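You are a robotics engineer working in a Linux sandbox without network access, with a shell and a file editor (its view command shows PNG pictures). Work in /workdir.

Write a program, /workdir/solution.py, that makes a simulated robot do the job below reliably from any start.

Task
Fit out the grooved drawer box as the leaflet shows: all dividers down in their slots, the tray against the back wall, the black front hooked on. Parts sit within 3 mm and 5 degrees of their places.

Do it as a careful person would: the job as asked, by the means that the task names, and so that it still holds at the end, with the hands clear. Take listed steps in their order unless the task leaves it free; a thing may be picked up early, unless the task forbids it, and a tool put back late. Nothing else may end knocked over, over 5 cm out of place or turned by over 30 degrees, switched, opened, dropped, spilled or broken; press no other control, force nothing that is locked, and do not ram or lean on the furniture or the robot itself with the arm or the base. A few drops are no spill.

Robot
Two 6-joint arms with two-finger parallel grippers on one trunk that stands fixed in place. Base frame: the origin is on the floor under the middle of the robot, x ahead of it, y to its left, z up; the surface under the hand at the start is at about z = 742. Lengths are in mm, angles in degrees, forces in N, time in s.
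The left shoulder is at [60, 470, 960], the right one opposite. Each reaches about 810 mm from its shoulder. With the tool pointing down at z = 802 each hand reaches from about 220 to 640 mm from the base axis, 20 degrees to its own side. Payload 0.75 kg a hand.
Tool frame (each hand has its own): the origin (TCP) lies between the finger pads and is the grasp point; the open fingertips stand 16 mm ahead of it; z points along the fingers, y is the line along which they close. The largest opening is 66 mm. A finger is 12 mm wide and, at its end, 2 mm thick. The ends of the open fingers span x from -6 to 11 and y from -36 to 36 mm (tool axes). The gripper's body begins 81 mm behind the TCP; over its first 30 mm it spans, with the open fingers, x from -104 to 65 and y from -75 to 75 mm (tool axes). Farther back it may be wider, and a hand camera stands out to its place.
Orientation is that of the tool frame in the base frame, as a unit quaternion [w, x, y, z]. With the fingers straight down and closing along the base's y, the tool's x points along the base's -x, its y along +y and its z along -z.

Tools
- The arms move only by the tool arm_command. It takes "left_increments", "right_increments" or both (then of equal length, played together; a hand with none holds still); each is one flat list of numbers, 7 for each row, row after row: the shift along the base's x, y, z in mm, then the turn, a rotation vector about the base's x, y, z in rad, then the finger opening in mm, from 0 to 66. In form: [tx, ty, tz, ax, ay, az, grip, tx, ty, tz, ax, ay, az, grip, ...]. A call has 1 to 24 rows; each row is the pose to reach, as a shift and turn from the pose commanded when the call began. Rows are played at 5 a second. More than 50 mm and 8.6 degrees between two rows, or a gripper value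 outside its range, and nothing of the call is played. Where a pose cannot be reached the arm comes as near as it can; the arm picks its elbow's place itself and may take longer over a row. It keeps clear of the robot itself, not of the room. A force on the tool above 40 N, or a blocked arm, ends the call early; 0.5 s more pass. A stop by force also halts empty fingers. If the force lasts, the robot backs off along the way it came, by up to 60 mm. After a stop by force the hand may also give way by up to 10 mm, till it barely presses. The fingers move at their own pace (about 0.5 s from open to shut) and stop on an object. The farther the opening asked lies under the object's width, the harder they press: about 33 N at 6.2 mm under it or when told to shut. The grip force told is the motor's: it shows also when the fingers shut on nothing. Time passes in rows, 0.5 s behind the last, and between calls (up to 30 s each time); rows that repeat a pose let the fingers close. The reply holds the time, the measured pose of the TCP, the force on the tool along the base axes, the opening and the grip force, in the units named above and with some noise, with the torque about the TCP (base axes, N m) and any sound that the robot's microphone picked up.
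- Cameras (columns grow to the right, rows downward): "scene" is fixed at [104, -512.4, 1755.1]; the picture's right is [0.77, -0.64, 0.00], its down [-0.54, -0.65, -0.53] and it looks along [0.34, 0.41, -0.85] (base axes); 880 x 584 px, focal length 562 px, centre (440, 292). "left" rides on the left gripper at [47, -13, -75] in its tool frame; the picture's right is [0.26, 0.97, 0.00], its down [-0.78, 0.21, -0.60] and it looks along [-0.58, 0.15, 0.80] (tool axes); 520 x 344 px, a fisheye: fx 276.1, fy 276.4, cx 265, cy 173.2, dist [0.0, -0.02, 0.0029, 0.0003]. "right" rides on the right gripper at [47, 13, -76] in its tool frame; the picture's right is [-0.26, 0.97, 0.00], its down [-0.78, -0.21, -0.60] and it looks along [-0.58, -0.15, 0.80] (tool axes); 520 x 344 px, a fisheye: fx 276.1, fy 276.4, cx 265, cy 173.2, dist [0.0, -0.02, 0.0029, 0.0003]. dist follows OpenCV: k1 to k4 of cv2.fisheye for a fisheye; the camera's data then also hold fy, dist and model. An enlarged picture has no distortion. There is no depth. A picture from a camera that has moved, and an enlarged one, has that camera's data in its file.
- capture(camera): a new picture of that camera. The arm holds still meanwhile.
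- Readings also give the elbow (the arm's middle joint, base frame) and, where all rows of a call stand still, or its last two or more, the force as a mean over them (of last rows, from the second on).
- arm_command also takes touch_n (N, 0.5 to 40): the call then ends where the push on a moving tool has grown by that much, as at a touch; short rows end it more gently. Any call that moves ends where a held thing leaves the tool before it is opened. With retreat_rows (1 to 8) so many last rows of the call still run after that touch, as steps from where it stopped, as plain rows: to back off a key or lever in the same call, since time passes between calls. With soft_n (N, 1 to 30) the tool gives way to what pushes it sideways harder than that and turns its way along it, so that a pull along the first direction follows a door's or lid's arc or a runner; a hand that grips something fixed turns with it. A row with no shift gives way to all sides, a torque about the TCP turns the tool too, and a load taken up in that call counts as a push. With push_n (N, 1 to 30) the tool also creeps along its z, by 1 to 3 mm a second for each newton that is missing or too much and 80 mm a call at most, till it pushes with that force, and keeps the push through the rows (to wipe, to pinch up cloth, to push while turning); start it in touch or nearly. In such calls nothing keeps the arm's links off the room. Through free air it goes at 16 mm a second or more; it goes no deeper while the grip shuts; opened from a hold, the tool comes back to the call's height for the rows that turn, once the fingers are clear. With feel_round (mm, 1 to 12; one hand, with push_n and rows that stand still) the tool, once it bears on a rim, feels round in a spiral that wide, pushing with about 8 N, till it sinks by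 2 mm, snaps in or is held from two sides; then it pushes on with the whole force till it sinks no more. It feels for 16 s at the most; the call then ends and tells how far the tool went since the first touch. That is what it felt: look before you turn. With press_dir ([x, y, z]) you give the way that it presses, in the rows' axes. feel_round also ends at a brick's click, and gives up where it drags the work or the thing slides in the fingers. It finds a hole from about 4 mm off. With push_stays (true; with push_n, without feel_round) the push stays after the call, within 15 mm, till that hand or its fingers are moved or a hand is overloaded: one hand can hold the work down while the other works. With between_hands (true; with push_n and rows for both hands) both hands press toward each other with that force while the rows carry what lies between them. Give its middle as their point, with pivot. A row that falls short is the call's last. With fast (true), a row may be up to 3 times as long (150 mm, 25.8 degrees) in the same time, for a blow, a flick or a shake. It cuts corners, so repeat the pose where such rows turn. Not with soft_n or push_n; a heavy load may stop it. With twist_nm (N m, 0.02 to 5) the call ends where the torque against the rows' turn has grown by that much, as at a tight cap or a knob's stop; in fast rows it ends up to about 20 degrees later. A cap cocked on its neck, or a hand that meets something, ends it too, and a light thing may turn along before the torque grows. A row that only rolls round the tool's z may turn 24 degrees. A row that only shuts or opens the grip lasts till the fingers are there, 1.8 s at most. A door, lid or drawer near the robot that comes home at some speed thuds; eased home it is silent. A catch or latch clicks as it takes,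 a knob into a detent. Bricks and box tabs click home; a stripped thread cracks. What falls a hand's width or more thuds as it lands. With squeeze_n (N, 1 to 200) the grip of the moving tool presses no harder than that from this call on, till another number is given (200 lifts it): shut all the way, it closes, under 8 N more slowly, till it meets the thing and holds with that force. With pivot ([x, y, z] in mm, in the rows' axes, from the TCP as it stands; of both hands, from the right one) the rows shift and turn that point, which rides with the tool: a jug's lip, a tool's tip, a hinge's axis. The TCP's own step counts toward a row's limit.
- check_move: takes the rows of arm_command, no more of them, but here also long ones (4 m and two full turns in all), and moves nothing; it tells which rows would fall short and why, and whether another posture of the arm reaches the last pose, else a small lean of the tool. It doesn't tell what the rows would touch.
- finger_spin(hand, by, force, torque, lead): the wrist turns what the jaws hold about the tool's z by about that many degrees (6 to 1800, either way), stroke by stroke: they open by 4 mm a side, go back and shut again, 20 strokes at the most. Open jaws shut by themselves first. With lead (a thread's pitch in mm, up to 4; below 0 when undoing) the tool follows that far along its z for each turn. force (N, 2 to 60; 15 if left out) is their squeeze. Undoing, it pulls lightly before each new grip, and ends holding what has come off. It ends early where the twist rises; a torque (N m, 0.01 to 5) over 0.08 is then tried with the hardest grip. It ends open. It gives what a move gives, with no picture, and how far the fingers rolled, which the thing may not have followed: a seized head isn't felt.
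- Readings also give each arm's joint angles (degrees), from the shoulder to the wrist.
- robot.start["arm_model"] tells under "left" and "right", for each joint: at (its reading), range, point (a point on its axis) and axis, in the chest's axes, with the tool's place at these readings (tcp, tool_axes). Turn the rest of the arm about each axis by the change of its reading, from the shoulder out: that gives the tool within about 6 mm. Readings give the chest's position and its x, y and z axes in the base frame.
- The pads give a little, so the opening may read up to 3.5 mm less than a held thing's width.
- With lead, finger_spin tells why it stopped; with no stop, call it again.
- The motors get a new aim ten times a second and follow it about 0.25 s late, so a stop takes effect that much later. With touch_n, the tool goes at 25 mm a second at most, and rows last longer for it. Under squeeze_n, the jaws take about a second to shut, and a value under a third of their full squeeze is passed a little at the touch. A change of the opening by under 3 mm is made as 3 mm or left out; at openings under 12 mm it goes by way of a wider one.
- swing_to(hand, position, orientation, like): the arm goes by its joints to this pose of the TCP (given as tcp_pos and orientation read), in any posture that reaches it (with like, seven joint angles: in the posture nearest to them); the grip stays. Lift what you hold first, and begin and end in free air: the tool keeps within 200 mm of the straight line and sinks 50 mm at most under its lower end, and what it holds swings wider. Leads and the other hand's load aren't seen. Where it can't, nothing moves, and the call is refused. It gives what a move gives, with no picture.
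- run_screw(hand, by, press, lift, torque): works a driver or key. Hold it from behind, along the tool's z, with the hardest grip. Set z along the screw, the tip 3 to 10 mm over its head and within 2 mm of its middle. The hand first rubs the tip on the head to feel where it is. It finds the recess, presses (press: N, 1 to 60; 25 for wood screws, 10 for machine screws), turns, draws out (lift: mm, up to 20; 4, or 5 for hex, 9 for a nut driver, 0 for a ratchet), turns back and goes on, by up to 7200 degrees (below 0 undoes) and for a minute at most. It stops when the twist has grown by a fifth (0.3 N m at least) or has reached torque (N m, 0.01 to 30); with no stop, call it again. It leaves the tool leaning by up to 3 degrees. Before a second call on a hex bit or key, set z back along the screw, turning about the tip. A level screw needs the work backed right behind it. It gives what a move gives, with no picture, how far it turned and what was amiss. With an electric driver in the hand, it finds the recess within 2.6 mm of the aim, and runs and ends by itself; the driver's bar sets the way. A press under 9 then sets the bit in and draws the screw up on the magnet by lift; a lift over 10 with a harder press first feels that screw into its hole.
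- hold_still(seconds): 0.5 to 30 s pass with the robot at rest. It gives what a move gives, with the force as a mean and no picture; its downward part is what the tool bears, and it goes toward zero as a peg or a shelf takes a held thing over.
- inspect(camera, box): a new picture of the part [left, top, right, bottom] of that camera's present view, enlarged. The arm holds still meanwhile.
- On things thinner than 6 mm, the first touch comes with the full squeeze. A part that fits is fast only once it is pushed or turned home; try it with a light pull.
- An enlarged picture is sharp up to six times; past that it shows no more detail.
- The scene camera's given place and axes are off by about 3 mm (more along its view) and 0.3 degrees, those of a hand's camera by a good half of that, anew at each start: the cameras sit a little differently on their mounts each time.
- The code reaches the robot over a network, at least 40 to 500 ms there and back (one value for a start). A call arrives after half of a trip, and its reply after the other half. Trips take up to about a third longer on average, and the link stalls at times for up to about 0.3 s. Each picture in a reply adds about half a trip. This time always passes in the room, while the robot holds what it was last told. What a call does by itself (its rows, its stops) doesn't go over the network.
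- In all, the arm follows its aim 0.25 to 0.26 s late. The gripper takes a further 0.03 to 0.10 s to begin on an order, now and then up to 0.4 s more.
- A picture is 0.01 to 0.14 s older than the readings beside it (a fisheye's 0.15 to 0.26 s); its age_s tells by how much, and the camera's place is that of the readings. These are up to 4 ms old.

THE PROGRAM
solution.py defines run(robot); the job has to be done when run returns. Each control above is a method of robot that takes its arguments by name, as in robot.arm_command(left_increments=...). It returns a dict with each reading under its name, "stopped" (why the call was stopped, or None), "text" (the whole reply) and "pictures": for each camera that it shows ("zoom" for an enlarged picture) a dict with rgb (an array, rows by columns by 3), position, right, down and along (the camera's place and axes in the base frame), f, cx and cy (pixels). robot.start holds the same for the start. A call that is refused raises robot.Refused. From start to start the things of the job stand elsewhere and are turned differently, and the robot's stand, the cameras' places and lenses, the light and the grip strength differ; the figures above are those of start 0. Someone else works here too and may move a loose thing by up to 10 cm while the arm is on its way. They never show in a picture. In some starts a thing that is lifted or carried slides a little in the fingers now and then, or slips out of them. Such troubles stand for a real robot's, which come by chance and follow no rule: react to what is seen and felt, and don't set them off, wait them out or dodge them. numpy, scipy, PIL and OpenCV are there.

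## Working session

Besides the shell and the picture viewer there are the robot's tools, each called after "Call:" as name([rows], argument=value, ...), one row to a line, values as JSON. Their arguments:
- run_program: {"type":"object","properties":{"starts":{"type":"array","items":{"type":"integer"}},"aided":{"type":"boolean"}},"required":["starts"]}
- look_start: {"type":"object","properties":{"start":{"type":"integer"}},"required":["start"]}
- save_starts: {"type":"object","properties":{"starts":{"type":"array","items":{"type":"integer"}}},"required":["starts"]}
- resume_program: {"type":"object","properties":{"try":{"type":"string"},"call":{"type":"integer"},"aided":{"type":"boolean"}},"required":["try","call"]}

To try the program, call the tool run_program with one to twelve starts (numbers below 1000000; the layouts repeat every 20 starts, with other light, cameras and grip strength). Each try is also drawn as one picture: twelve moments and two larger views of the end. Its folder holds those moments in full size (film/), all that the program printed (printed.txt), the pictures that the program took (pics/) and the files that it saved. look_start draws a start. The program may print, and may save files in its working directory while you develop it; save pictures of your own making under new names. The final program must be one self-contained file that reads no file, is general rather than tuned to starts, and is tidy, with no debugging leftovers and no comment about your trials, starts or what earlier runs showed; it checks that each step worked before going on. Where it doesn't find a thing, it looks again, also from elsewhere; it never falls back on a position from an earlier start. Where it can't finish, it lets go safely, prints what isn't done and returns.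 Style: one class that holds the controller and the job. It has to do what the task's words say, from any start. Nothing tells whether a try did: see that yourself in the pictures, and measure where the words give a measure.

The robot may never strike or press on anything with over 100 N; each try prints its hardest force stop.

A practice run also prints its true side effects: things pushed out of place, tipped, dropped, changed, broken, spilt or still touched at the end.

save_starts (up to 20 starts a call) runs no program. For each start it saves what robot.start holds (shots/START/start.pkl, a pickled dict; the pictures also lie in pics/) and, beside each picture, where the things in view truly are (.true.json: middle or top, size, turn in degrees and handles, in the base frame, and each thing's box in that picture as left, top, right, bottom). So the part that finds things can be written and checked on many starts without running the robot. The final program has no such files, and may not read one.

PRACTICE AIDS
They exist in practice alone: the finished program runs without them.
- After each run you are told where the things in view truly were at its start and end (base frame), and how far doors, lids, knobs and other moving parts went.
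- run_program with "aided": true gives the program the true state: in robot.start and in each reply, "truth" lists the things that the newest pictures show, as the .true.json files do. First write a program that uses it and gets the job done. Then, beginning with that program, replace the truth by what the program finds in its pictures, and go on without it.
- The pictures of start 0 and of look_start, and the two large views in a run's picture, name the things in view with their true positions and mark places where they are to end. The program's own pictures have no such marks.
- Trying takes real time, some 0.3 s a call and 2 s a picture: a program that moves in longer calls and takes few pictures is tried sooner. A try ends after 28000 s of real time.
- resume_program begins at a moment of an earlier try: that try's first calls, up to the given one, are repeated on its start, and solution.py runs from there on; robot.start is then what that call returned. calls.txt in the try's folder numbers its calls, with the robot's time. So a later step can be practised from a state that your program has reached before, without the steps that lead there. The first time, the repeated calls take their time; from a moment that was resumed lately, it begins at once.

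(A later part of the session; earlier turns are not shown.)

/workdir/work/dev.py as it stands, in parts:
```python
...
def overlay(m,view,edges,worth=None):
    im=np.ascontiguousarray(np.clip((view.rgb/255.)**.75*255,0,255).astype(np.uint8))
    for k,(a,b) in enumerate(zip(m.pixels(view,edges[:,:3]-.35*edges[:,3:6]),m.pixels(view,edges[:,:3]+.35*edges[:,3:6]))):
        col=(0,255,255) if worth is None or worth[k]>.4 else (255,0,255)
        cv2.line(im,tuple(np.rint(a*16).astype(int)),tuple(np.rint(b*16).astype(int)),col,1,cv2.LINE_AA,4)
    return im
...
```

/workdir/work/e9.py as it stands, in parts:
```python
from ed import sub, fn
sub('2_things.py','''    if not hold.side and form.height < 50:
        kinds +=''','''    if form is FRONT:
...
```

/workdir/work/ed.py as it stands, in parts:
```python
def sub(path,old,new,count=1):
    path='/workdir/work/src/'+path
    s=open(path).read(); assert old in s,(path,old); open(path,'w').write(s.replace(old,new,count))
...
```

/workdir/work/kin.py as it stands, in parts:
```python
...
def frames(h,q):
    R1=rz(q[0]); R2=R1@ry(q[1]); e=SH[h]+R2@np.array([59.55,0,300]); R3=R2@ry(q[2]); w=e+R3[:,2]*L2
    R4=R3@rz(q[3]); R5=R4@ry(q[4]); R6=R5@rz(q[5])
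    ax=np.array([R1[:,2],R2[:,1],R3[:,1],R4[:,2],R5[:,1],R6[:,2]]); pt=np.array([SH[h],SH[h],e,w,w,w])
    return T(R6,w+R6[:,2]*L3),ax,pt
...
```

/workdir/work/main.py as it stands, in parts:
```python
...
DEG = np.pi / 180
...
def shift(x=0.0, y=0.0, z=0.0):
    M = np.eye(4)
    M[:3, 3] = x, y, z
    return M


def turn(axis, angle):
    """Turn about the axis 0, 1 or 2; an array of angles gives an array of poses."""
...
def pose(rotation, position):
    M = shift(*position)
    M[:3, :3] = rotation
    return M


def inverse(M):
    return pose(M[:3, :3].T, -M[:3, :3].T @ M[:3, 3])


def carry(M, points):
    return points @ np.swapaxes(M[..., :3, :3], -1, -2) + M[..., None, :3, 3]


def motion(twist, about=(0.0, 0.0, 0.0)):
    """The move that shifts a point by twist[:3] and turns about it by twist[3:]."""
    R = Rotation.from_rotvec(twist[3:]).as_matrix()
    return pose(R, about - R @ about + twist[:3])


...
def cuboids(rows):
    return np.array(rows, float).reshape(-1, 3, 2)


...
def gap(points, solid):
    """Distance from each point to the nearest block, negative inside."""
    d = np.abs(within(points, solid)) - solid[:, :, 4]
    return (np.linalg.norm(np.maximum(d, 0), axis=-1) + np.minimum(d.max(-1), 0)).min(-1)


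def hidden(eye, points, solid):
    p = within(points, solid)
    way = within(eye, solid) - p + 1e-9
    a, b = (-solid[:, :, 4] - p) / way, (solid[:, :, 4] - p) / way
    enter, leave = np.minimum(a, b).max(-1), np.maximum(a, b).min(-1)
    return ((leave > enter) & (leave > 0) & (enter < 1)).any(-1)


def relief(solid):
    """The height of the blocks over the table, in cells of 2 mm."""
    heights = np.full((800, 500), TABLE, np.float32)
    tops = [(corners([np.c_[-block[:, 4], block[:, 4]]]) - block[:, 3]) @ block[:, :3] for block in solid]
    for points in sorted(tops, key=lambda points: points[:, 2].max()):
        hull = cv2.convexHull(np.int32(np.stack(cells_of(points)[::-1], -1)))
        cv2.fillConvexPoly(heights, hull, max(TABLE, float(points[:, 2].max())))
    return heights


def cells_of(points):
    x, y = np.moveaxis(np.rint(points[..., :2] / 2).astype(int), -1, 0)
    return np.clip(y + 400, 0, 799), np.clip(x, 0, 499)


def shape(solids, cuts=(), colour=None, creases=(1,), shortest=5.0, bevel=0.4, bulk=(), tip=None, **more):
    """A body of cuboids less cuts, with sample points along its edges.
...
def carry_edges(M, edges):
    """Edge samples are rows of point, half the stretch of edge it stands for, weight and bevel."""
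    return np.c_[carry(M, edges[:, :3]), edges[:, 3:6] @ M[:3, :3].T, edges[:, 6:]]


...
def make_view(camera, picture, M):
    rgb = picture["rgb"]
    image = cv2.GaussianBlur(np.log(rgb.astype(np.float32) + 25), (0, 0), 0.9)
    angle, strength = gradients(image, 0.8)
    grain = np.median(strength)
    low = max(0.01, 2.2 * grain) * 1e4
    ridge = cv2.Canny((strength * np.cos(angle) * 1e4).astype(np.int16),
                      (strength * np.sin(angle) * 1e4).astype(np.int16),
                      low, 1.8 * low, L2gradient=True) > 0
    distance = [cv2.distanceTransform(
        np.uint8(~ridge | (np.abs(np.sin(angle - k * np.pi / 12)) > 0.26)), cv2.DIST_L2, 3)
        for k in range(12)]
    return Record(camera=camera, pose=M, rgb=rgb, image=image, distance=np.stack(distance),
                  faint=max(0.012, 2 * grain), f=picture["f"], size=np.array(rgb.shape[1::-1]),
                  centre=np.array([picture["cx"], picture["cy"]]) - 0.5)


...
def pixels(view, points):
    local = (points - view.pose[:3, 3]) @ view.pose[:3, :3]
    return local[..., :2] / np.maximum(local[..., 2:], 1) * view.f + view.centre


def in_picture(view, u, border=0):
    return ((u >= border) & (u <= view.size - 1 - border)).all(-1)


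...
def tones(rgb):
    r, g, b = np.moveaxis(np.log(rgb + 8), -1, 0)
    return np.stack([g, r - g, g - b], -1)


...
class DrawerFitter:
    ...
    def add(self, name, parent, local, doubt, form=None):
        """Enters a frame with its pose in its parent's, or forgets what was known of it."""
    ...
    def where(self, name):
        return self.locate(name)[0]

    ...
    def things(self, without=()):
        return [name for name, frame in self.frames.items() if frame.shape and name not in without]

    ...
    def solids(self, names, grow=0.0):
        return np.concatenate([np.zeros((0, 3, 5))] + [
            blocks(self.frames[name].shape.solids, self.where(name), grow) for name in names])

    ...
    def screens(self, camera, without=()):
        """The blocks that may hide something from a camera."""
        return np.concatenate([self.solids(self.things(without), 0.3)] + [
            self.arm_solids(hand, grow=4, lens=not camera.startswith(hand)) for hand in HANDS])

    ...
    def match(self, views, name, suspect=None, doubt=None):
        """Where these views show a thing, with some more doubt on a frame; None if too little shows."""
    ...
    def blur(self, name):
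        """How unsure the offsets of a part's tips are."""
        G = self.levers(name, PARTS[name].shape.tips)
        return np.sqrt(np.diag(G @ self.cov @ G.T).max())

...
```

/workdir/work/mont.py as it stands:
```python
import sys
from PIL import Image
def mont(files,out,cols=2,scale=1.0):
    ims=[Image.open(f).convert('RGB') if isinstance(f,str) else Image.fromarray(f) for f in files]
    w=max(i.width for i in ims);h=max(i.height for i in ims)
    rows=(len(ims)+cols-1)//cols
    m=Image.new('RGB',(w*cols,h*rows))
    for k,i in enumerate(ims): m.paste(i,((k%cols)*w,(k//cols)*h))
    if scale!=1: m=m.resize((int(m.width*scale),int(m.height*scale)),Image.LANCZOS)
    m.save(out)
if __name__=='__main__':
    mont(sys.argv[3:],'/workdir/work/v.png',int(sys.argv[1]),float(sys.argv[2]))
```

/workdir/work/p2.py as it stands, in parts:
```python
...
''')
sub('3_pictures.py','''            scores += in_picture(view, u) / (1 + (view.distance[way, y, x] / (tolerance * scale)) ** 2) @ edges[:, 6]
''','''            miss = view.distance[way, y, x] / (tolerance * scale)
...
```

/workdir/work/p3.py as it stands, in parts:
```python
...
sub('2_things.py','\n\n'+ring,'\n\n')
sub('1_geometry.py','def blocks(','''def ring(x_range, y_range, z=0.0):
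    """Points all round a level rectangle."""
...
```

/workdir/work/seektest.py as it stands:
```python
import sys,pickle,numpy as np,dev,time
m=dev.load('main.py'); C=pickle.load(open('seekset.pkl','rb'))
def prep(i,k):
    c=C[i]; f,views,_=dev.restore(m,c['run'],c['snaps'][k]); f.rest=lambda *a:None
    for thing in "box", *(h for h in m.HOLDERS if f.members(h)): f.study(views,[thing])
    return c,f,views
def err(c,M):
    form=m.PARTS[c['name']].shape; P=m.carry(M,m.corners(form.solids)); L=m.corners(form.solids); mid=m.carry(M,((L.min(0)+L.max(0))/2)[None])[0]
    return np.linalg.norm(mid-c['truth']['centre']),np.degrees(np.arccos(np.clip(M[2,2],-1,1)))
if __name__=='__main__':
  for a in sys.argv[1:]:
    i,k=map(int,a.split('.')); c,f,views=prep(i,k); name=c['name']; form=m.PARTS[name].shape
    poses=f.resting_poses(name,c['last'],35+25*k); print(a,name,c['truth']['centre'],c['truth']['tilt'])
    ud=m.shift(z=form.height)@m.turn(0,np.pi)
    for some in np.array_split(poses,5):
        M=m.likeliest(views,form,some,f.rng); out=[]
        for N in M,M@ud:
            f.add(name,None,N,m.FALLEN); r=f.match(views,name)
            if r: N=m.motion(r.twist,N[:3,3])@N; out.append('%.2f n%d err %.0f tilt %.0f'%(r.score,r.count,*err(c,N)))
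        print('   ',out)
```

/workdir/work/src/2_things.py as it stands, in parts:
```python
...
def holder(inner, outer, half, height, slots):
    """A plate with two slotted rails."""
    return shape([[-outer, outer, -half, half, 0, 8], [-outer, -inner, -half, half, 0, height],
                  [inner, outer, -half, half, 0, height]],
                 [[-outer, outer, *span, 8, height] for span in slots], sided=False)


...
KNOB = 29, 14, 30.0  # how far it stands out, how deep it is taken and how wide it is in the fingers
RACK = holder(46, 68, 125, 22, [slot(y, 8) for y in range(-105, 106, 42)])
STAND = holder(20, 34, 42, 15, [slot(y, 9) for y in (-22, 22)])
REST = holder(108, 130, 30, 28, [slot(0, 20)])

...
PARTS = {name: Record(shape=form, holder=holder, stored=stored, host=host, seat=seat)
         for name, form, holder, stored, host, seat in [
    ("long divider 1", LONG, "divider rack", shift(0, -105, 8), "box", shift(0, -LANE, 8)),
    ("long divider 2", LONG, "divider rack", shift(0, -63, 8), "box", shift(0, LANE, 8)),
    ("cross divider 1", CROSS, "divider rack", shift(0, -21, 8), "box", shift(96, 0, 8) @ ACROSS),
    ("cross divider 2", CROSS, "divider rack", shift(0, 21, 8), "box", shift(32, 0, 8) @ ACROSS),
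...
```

View /workdir/work/v.png

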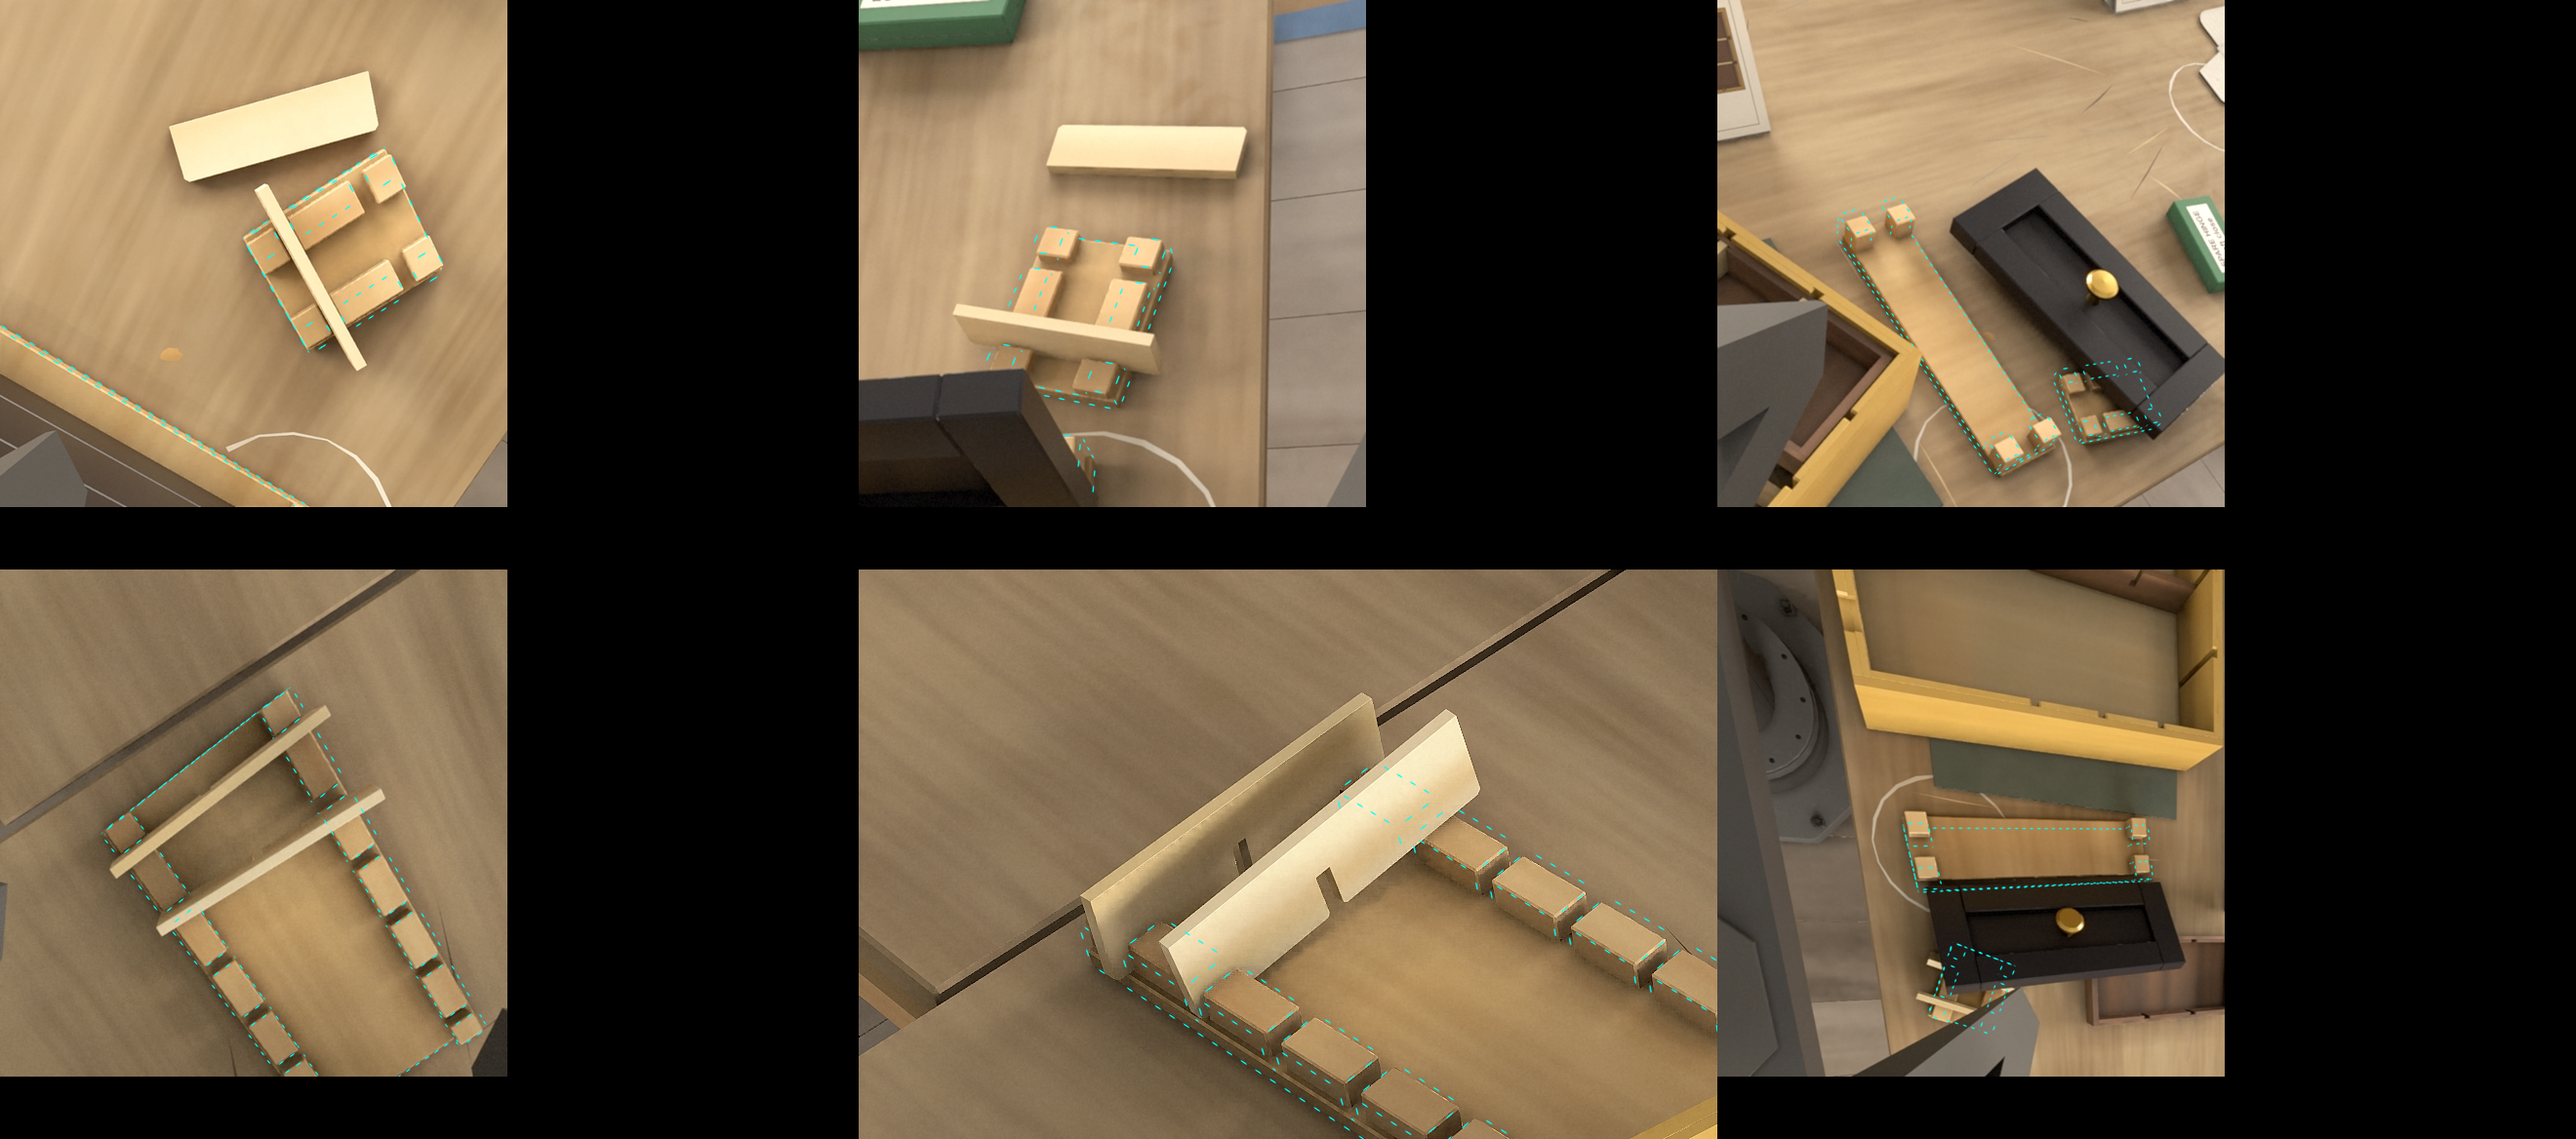

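```bash
cd /workdir/work; python3 - <<'E'
from ed import *
sub('2_things.py','''    return shape([[-outer, outer, -half, half, 0, 8], [-outer, -inner, -half, half, 0, height],
                  [inner, outer, -half, half, 0, height]],
                 [[-outer, outer, *span, 8, height] for span in slots], sided=False)''','''    return shape([[-outer - 2, outer + 2, -half, half, 0, 8], [-outer, -inner, -half, half, 0, height],
                  [inner, outer, -half, half, 0, height]],
                 [[-outer, outer, *span, 8, height] for span in slots], sided=False)''')
sub('2_things.py','holder(46, 68,','holder(46, 66,')
sub('2_things.py','holder(20, 34,','holder(14, 32,')
sub('2_things.py','holder(108, 130,','holder(108, 128,')
sub('1_geometry.py','''def relief(solid):''','''def skin(solids, pitch):
    """Points all over the surfaces of some cuboids."""
    found = []
    for solid in solids:
        points = np.array(list(product(*(np.linspace(*span, int(np.ptp(span) / pitch) + 2) for span in solid))))
        found.append(points[(points[..., None] == solid).any((1, 2))])
    return np.concatenate(found)


def relief(solid):''')
sub('3_pictures.py','''    distance = [cv2.distanceTransform(
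        np.uint8(~ridge | (np.abs(np.sin(angle - k * np.pi / 12)) > 0.26)), cv2.DIST_L2, 3)
        for k in range(12)]
    return Record(camera=camera, pose=M, rgb=rgb, image=image, distance=np.stack(distance),
                  faint=max(0.012, 2 * grain), f=picture["f"], size=np.array(rgb.shape[1::-1]),
                  centre=np.array([picture["cx"], picture["cy"]]) - 0.5)
''','''    return Record(camera=camera, pose=M, rgb=rgb, image=image, ridge=ridge, angle=angle,
                  distance=ridge_distances(ridge, angle), faint=max(0.012, 2 * grain), f=picture["f"],
                  size=np.array(rgb.shape[1::-1]), centre=np.array([picture["cx"], picture["cy"]]) - 0.5)


def ridge_distances(ridge, angle):
    """For each of twelve directions, how far each pixel is from an edge that runs that way."""
    return np.stack([cv2.distanceTransform(
        np.uint8(~ridge | (np.abs(np.sin(angle - k * np.pi / 12)) > 0.26)), cv2.DIST_L2, 3)
        for k in range(12)])
''')
E
python3 dev.py; cat > s3.py <<'E'
import sys,time,numpy as np,cv2,dev
from seektest import *
from main import *
def depths(view, solid):
    """how far along the view each fourth pixel's ray goes"""
    x,y=np.meshgrid(*(np.arange(2,n+2,4) for n in view.size))
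    rays=np.float32(np.dstack([(x-view.centre[0])/view.f,(y-view.centre[1])/view.f,np.ones_like(x)])@view.pose[:3,:3].T)
    depth=np.full(x.shape,5000,np.float32)
    for block in solid:
        way=rays@np.float32(block[:,:3].T)+1e-9; eye=block[:,:3]@view.pose[:3,3]+block[:,3]
        a,b=np.float32(-block[:,4]-eye)/way,np.float32(block[:,4]-eye)/way
        enter,leave=np.minimum(a,b).max(-1),np.maximum(a,b).min(-1)
        depth=np.where((leave>enter)&(leave>0),np.minimum(depth,enter),depth)
    return depth
def novel(f,view,name,distance):
    view.pose=f.where(view.camera); known=f.things([name])
    edges=np.concatenate([carry_edges(f.where(t),f.frames[t].shape.edges) for t in known])
    edges=edges[in_picture(view,pixels(view,edges[:,:3]),-20)&(carry(inverse(view.pose),edges[:,:3])[:,2]>50)]
    edges=edges[~hidden(view.pose[:3,3],edges[:,:3],f.solids(known,-0.3))]
    ridge=np.uint8(view.ridge); scale=view.f/distance
    lines=np.int32(np.rint(pixels(view,edges[:,None,:3]+edges[:,None,3:6]*[[-1.3],[1.3]])))
    cv2.polylines(ridge,list(lines),False,0,int(OPT.get('w',2.5)*scale)+2)
    view.fresh=ridge_distances(ridge>0,view.angle); view.scale=scale; view.ridge2=ridge
    view.depth=depths(view,f.screens(view.camera,[name]))
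    view.chance={}
def likeliest2(views, form, poses, rng, keep=4):
    edges, middle = np.float32(form.edges[::1 + len(form.edges) // 100]), shift(z=form.height / 2)
    length = form.solids[:, 0].max(); scores=np.zeros(0)
    for k, tolerance in enumerate(np.geomspace(5, 1, 10)):
        if k:
            steps = (rng.normal(size=(1200, 6)) * rng.random((1200, 1)) * tolerance
                     * [3, 1, 1, 3 / form.height, 1 / length, 1 / length])
            moves=np.tile(np.eye(4),(1200,1,1)); moves[:,:3,:3]=Rotation.from_rotvec(steps[:,3:]).as_matrix(); moves[:,:3,3]=steps[:,:3]
            poses = np.concatenate([poses, poses[rng.integers(len(poses), size=1200)] @ middle @ moves @ inverse(middle)])
        scores = np.zeros(len(poses))
        for view in views:
            local=np.float32(inverse(view.pose)@poses)
            p=carry(local,edges[:,:3]); q=carry(local,edges[:,:3]+edges[:,3:6])
            u=p[...,:2]/p[...,2:]; along=q[...,:2]/q[...,2:]-u; u=u*np.float32(view.f)+np.float32(view.centre)
            way = np.rint(np.arctan2(along[..., 0], -along[..., 1]) / (np.pi / 12)).astype(int) % 12
            x, y = np.moveaxis(np.clip(np.rint(u), 0, view.size - 1).astype(int), -1, 0)
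            miss = view.fresh[way, y, x] / (tolerance * view.scale)
            hit=1/(1+miss**2)
            if OPT.get('c',0):
                if k not in view.chance:
                    small=1/(1+(view.fresh[:,2::4,2::4]/(tolerance*view.scale))**2)
                    view.chance[k]=np.stack([cv2.blur(s,(int(OPT.get('r',60)*view.scale/4)|1,)*2) for s in small])
                ch=view.chance[k]; hit=hit-OPT['c']*ch[way,np.minimum(y//4,ch.shape[1]-1),np.minimum(x//4,ch.shape[2]-1)]
            free=in_picture(view,u)
            if OPT.get('d',1): free&=p[...,2]<view.depth[y//4,x//4]+6
            scores += free*(hit-OPT.get('b',0)) @ edges[:, 6]
        order=np.argsort(-scores)[:2000]; poses=poses[order]
        cell=np.rint(carry(poses,np.array([[0,0,form.height/2]]))[:,0]/OPT.get('g',25)).astype(int)
        _,group=np.unique(cell,axis=0,return_inverse=True); rank=np.zeros(len(poses),int); seen={}
        for i,g in enumerate(group): rank[i]=seen[g]=seen.get(g,-1)+1
        poses=poses[rank<(max(1,int(20*0.75**k)) if k<9 else 1)][:int(300*0.75**k) if k<9 else keep]
    return poses
def resting2(self,name,last,scatter,count):
    form, rng = PARTS[name].shape, self.rng
    floor = relief(self.solids(self.things([name])))
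    middle = shift(z=form.height / 2); length=form.solids[:,0].max()
    points = np.float32(carry(inverse(middle), skin(form.solids,14)))
    floor=cv2.dilate(floor,np.ones((3,3)))
    spots = (last @ middle)[:2, 3] + rng.normal(0, scatter, (count, 2)) * rng.uniform(0.2,1.2,(count, 1))
    heading = turn(2, np.arctan2(last[1, 0], last[0, 0]) + rng.normal(0, 1.5*scatter / length, count) * rng.random(count)**2)
    heading[:, :2, 3] = spots
    angles=np.c_[np.zeros(count),rng.integers(-2,2,count)*np.pi/2]; height=np.full(count,np.inf)
    loose=rng.random(count)<0.7
    for step in 0, 20, 15, 15, 10, 7, 5, 3, 2, 1:
        trial = angles + rng.normal(0, step * DEG, (count,2))*np.c_[np.ones(count),2*loose]*(rng.random((count,2))<0.7)
        at = carry(np.float32(heading @ turn(1, trial[:,0]) @ turn(0,trial[:,1])), points)
        z = (floor[cells_of(at)] - at[..., 2]).max(1)
        angles, height = np.where((z < height)[:,None], trial, angles), np.minimum(z, height)
    heading[:, 2, 3] = height
    return heading @ turn(1, angles[:,0]) @ turn(0,angles[:,1]) @ inverse(middle)
OPT={a.split('=')[0]:float(a.split('=')[1]) for a in sys.argv[1:] if '=' in a}
if __name__=='__main__':
  ids=[a for a in sys.argv[1:] if '=' not in a] or [f'{i}.0' for i in range(len(C)) if i not in (12,25)]
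  good=0
  for a in ids:
    i,k=map(int,a.split('.')); c,f,views=prep(i,k); name=c['name']; form=m.PARTS[name].shape; f.rng=np.random.default_rng(int(OPT.get('s',0)))
    t=time.time(); poses=resting2(f,name,c['last'],45+25*k,int(OPT.get('n',6000))); t1=time.time()
    for v in views: novel(f,v,name,np.linalg.norm(poses[:,:3,3].mean(0)-f.where(v.camera)[:3,3]))
    t2=time.time(); best=likeliest2(views,form,poses,f.rng); t3=time.time(); out=[]
    ud=m.shift(z=form.height)@m.turn(0,np.pi); others=f.solids(f.things([name]))
    for j,M in enumerate(best):
        for N in M,M@ud:
            f.add(name,None,N,m.FALLEN); r=f.match(views,name)
            if r:
                N=m.motion(r.twist,N[:3,3])@N
                if np.mean(gap(carry(N,form.edges[:,:3]),others)<1)<.4: out.append(((r.score-.4)*r.count**.3,j,r.score,r.count,*err(c,N)))
    out.sort(reverse=True); ok=bool(out) and out[0][2]>.55 and out[0][4]<16; good+=ok
    print(a,name,c['truth']['tilt'],'OK ' if ok else 'BAD',['#%d %.2f n%d e%.0f t%.0f'%o[1:] for o in out[:3]],'%.1f %.1f %.1f %.1f'%(t1-t,t2-t1,t3-t2,time.time()-t3),flush=True)
  print(good,len(ids))
E
python3 s3.py 11.0 11.1 31.0 31.1 21.0 21.1 10.0 10.1 36.0 36.1 22.0 45.0 46.0 > o1 & python3 s3.py 11.0 11.1 31.0 31.1 21.0 21.1 10.0 10.1 36.0 36.1 22.0 45.0 46.0 c=1 > o2; wait; cat o1 o2
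```

```text
11.0 long divider 1 128 BAD ['#1 0.52 n284 e2 t53', '#3 0.50 n320 e42 t161', '#1 0.42 n273 e5 t123'] 0.9 0.9 0.7 1.0
11.1 long divider 1 128 BAD ['#1 0.38 n253 e40 t11', '#0 0.38 n243 e41 t12', '#2 0.33 n221 e12 t12'] 0.8 1.0 0.8 1.0
31.0 long divider 1 132 OK  ['#2 0.59 n312 e10 t19', '#2 0.57 n302 e10 t161', '#1 0.52 n359 e18 t20'] 0.9 0.9 0.7 0.9
31.1 long divider 1 132 OK  ['#2 0.64 n224 e10 t14', '#2 0.62 n221 e13 t166', '#1 0.51 n331 e46 t165'] 0.8 1.1 0.8 1.0
21.0 tray divider 1 72 BAD ['#1 0.40 n145 e104 t164', '#3 0.37 n141 e125 t160', '#0 0.36 n147 e107 t165'] 0.2 0.9 0.7 0.8
21.1 tray divider 1 72 BAD ['#1 0.41 n109 e111 t93', '#2 0.39 n121 e95 t172', '#2 0.37 n120 e92 t6'] 0.2 0.9 0.7 0.8
10.0 front 60 BAD ['#0 0.27 n381 e79 t105', '#1 0.20 n429 e22 t147', '#2 0.19 n428 e70 t49'] 2.4 0.8 0.9 1.1
10.1 front 60 BAD ['#3 0.31 n355 e39 t133', '#1 0.29 n359 e35 t135', '#2 0.27 n386 e83 t99'] 2.2 0.9 0.9 1.2
36.0 tray divider 1 90 BAD ['#1 0.39 n136 e8 t99', '#0 0.36 n135 e21 t171', '#1 0.36 n138 e11 t82'] 0.2 0.9 0.7 0.8
36.1 tray divider 1 90 BAD ['#0 0.44 n125 e194 t169', '#0 0.41 n127 e195 t11', '#3 0.36 n128 e192 t178'] 0.1 0.7 0.7 0.7
22.0 long divider 1 90 OK  ['#0 0.59 n240 e5 t97', '#0 0.53 n242 e3 t98', '#1 0.52 n246 e15 t125'] 0.8 1.0 0.7 0.9
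45.0 tray divider 1 90 OK  ['#2 0.79 n104 e5 t91', '#0 0.75 n105 e5 t90', '#1 0.70 n108 e5 t91'] 0.2 0.9 0.6 0.6
46.0 front 89 BAD ['#0 0.29 n387 e91 t95', '#1 0.28 n317 e146 t105', '#3 0.28 n351 e153 t86'] 1.4 0.6 0.6 0.9
4 13
11.0 long divider 1 128 BAD ['#1 0.50 n289 e2 t128', '#0 0.47 n266 e7 t120', '#1 0.44 n267 e4 t64'] 0.8 0.9 0.6 0.6
11.1 long divider 1 128 OK  ['#2 0.58 n209 e7 t111', '#0 0.53 n211 e7 t115', '#0 0.48 n210 e6 t55'] 0.9 1.0 1.0 0.8
31.0 long divider 1 132 OK  ['#2 0.58 n277 e10 t19', '#0 0.44 n391 e30 t19', '#3 0.43 n395 e54 t161'] 0.7 0.9 1.1 1.1
31.1 long divider 1 132 BAD ['#0 0.55 n308 e28 t166', '#1 0.54 n310 e27 t165', '#3 0.53 n299 e45 t164'] 0.8 1.0 0.9 0.9
21.0 tray divider 1 72 BAD ['#1 0.34 n128 e91 t150', '#1 0.33 n128 e92 t29', '#2 0.31 n129 e91 t153'] 0.2 0.9 0.8 0.7
21.1 tray divider 1 72 BAD ['#1 0.40 n109 e107 t96', '#1 0.40 n109 e107 t83', '#3 0.39 n105 e67 t86'] 0.2 1.0 1.0 0.6
10.0 front 60 BAD ['#2 0.29 n365 e78 t107', '#1 0.27 n422 e83 t56', '#3 0.26 n354 e81 t108'] 2.0 0.8 1.1 1.2
10.1 front 60 BAD ['#1 0.29 n388 e83 t97', '#0 0.26 n359 e81 t105', '#3 0.24 n419 e86 t79'] 2.1 0.8 1.2 1.2
36.0 tray divider 1 90 BAD ['#0 0.38 n128 e23 t16', '#3 0.37 n129 e24 t162', '#1 0.37 n133 e23 t8'] 0.2 0.9 0.9 0.7
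36.1 tray divider 1 90 OK  ['#0 0.76 n84 e5 t90', '#0 0.63 n90 e6 t104', '#1 0.41 n96 e29 t7'] 0.2 0.9 0.9 0.5
22.0 long divider 1 90 OK  ['#3 0.64 n234 e4 t87', '#0 0.64 n240 e3 t84', '#0 0.53 n239 e3 t98'] 0.7 0.9 0.9 0.9
45.0 tray divider 1 90 OK  ['#2 0.74 n105 e5 t90', '#3 0.74 n105 e5 t90', '#1 0.70 n108 e5 t89'] 0.2 0.8 0.9 0.7
46.0 front 89 BAD ['#2 0.30 n371 e86 t96', '#1 0.22 n382 e139 t96', '#2 0.23 n471 e86 t85'] 2.2 0.8 0.9 0.9
5 13
```

```bash
cd /workdir/work; cat > s4.py <<'E'
from s3 import *
from mont import mont
ims=[]
for a in [a for a in sys.argv[1:] if '=' not in a]:
    i,k=map(int,a.split('.')); c,f,views=prep(i,k); name=c['name']; form=m.PARTS[name].shape
    poses=resting2(f,name,c['last'],45+25*k,6000)
    for v in views: novel(f,v,name,np.linalg.norm(poses[:,:3,3].mean(0)-f.where(v.camera)[:3,3]))
    best=likeliest2(views,form,poses,f.rng)
    for v in views:
        v.rgb=v.rgb.copy(); v.rgb[v.ridge]=(0,0,255); v.rgb[v.ridge2>0]=(255,0,0)
        im=dev.overlay(m,v,carry_edges(best[0],form.edges)); s=520/max(im.shape[:2]); ims.append(cv2.resize(im,None,fx=s,fy=s,interpolation=cv2.INTER_AREA))
mont(ims,'v.png',3)
E
python3 s4.py 36.0 21.0 10.0 c=1
```

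```text
(no output)
```

View /workdir/work/v.png

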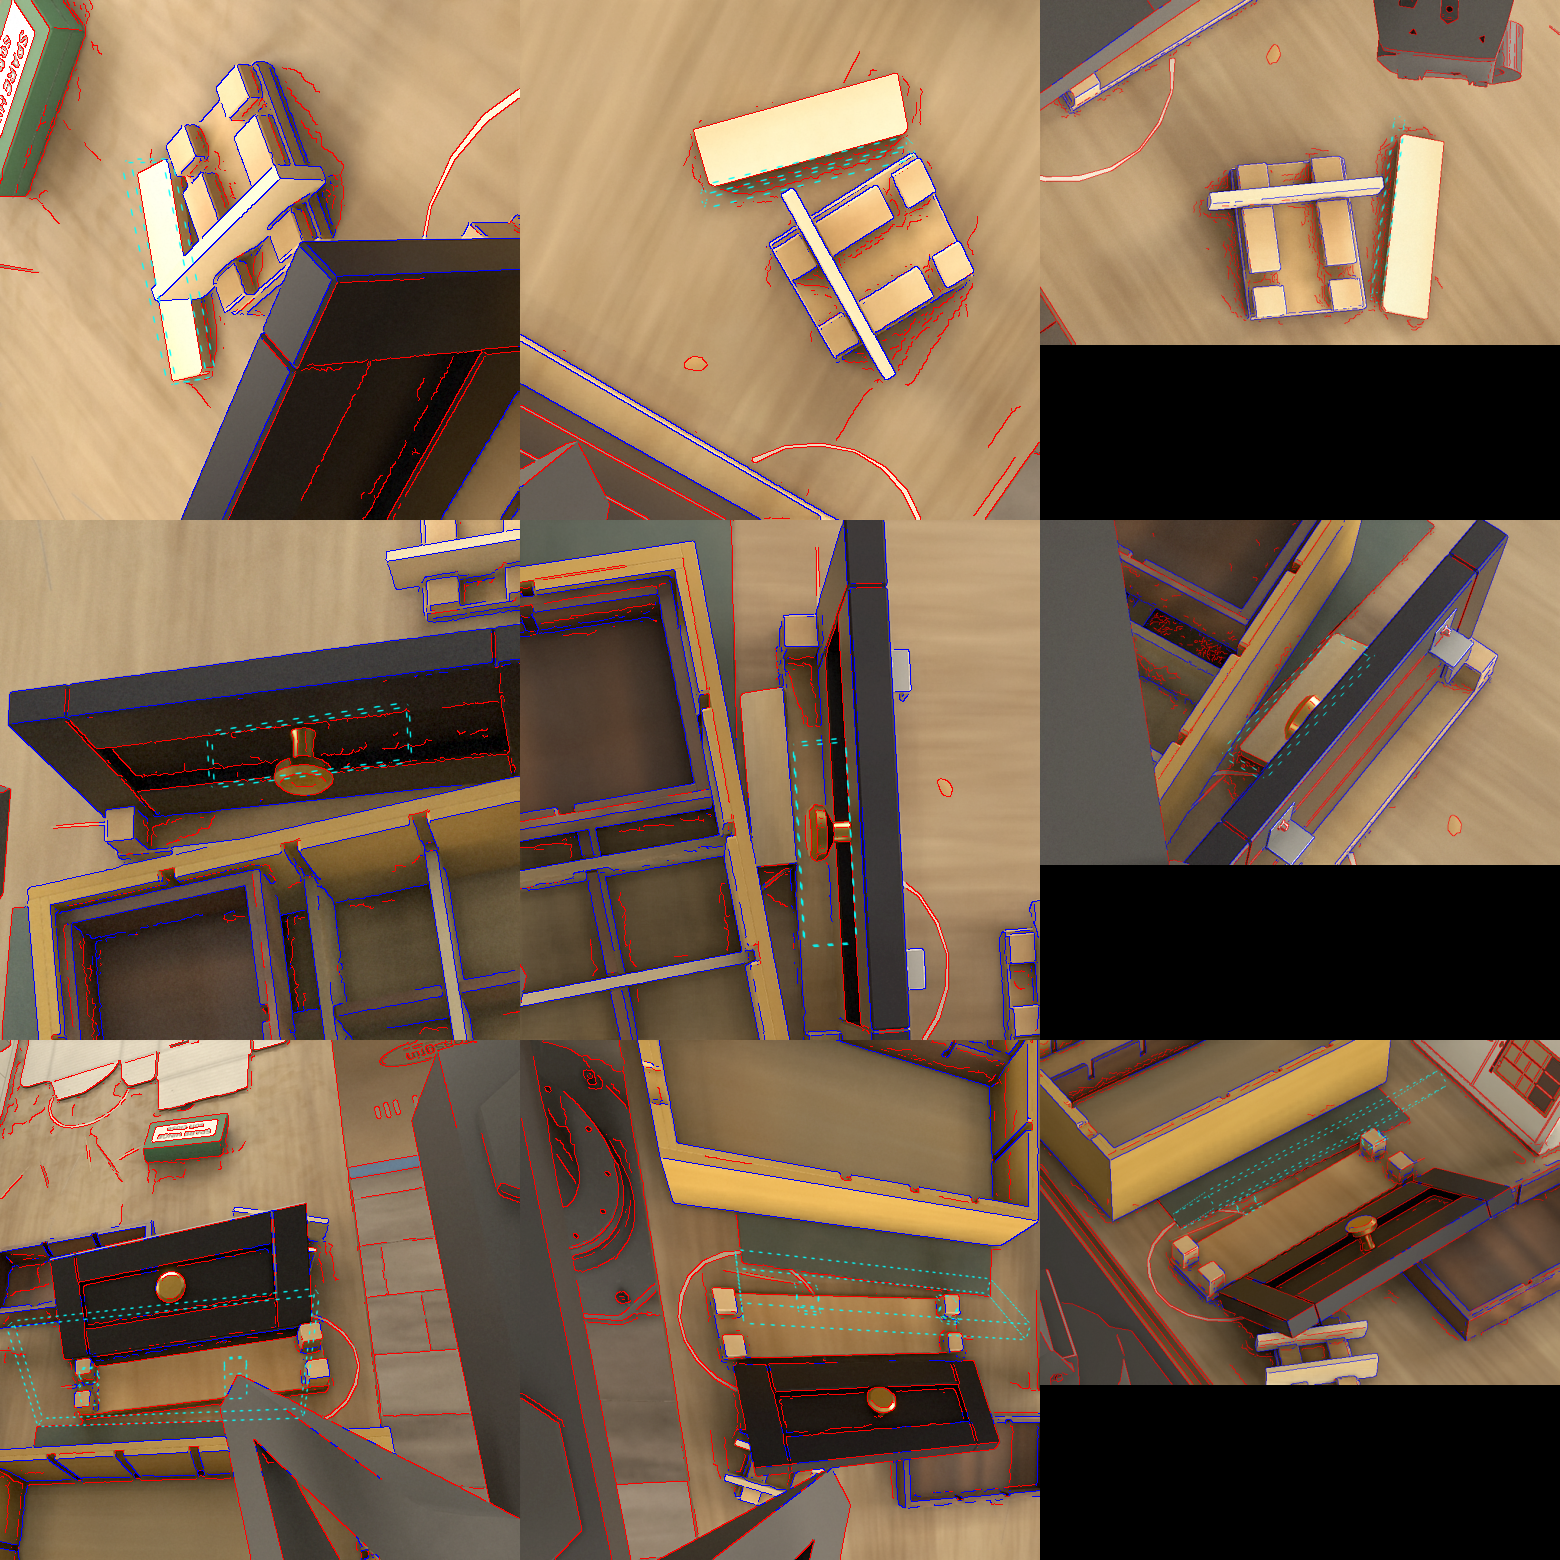

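```bash
cd /workdir/work; cat > s5.py <<'E'
from s3 import *
from mont import mont
ims=[]
def table_tone(f,v,name):
    x,y=np.meshgrid(np.arange(260,740,8.),np.arange(-680,680,8.)); P=np.dstack([x,y,0*x+TABLE]).reshape(-1,3)
    u=pixels(v,P); ok=in_picture(v,u); ok[ok]=~hidden(v.pose[:3,3],P[ok],f.screens(v.camera,[name])); u=u[ok].astype(int)
    return np.median(tones(np.float32(v.rgb[u[:,1],u[:,0]])),0)
if __name__=='__main__':
  for a in [a for a in sys.argv[1:] if '=' not in a]:
    i,k=map(int,a.split('.')); c,f,views=prep(i,k); name=c['name']; form=m.PARTS[name].shape
    for v in views:
        v.pose=f.where(v.camera); t=tones(cv2.GaussianBlur(np.float32(v.rgb),(0,0),1.5))-table_tone(f,v,name); mean,sd=COLOURS[form.colour]
        like=np.exp(-.5*(((t-mean)/sd)**2).sum(-1)); bg=np.exp(-.5*((t/[.3,.04,.05])**2).sum(-1))
        e=like/(like+bg+.03)
        im=np.uint8(np.dstack([e*255,v.rgb[...,1]*.5,v.rgb[...,1]*.5])); s=330/max(im.shape[:2]); ims.append(cv2.resize(im,None,fx=s,fy=s,interpolation=cv2.INTER_AREA))
    ims+=[np.zeros((10,10,3),np.uint8)]*(3-len(views))
  mont(ims,'v.png',6)
E
python3 s5.py 36.0 21.0 10.0 11.0 31.0 22.0 33.0 42.0
```

```text
(no output)
```

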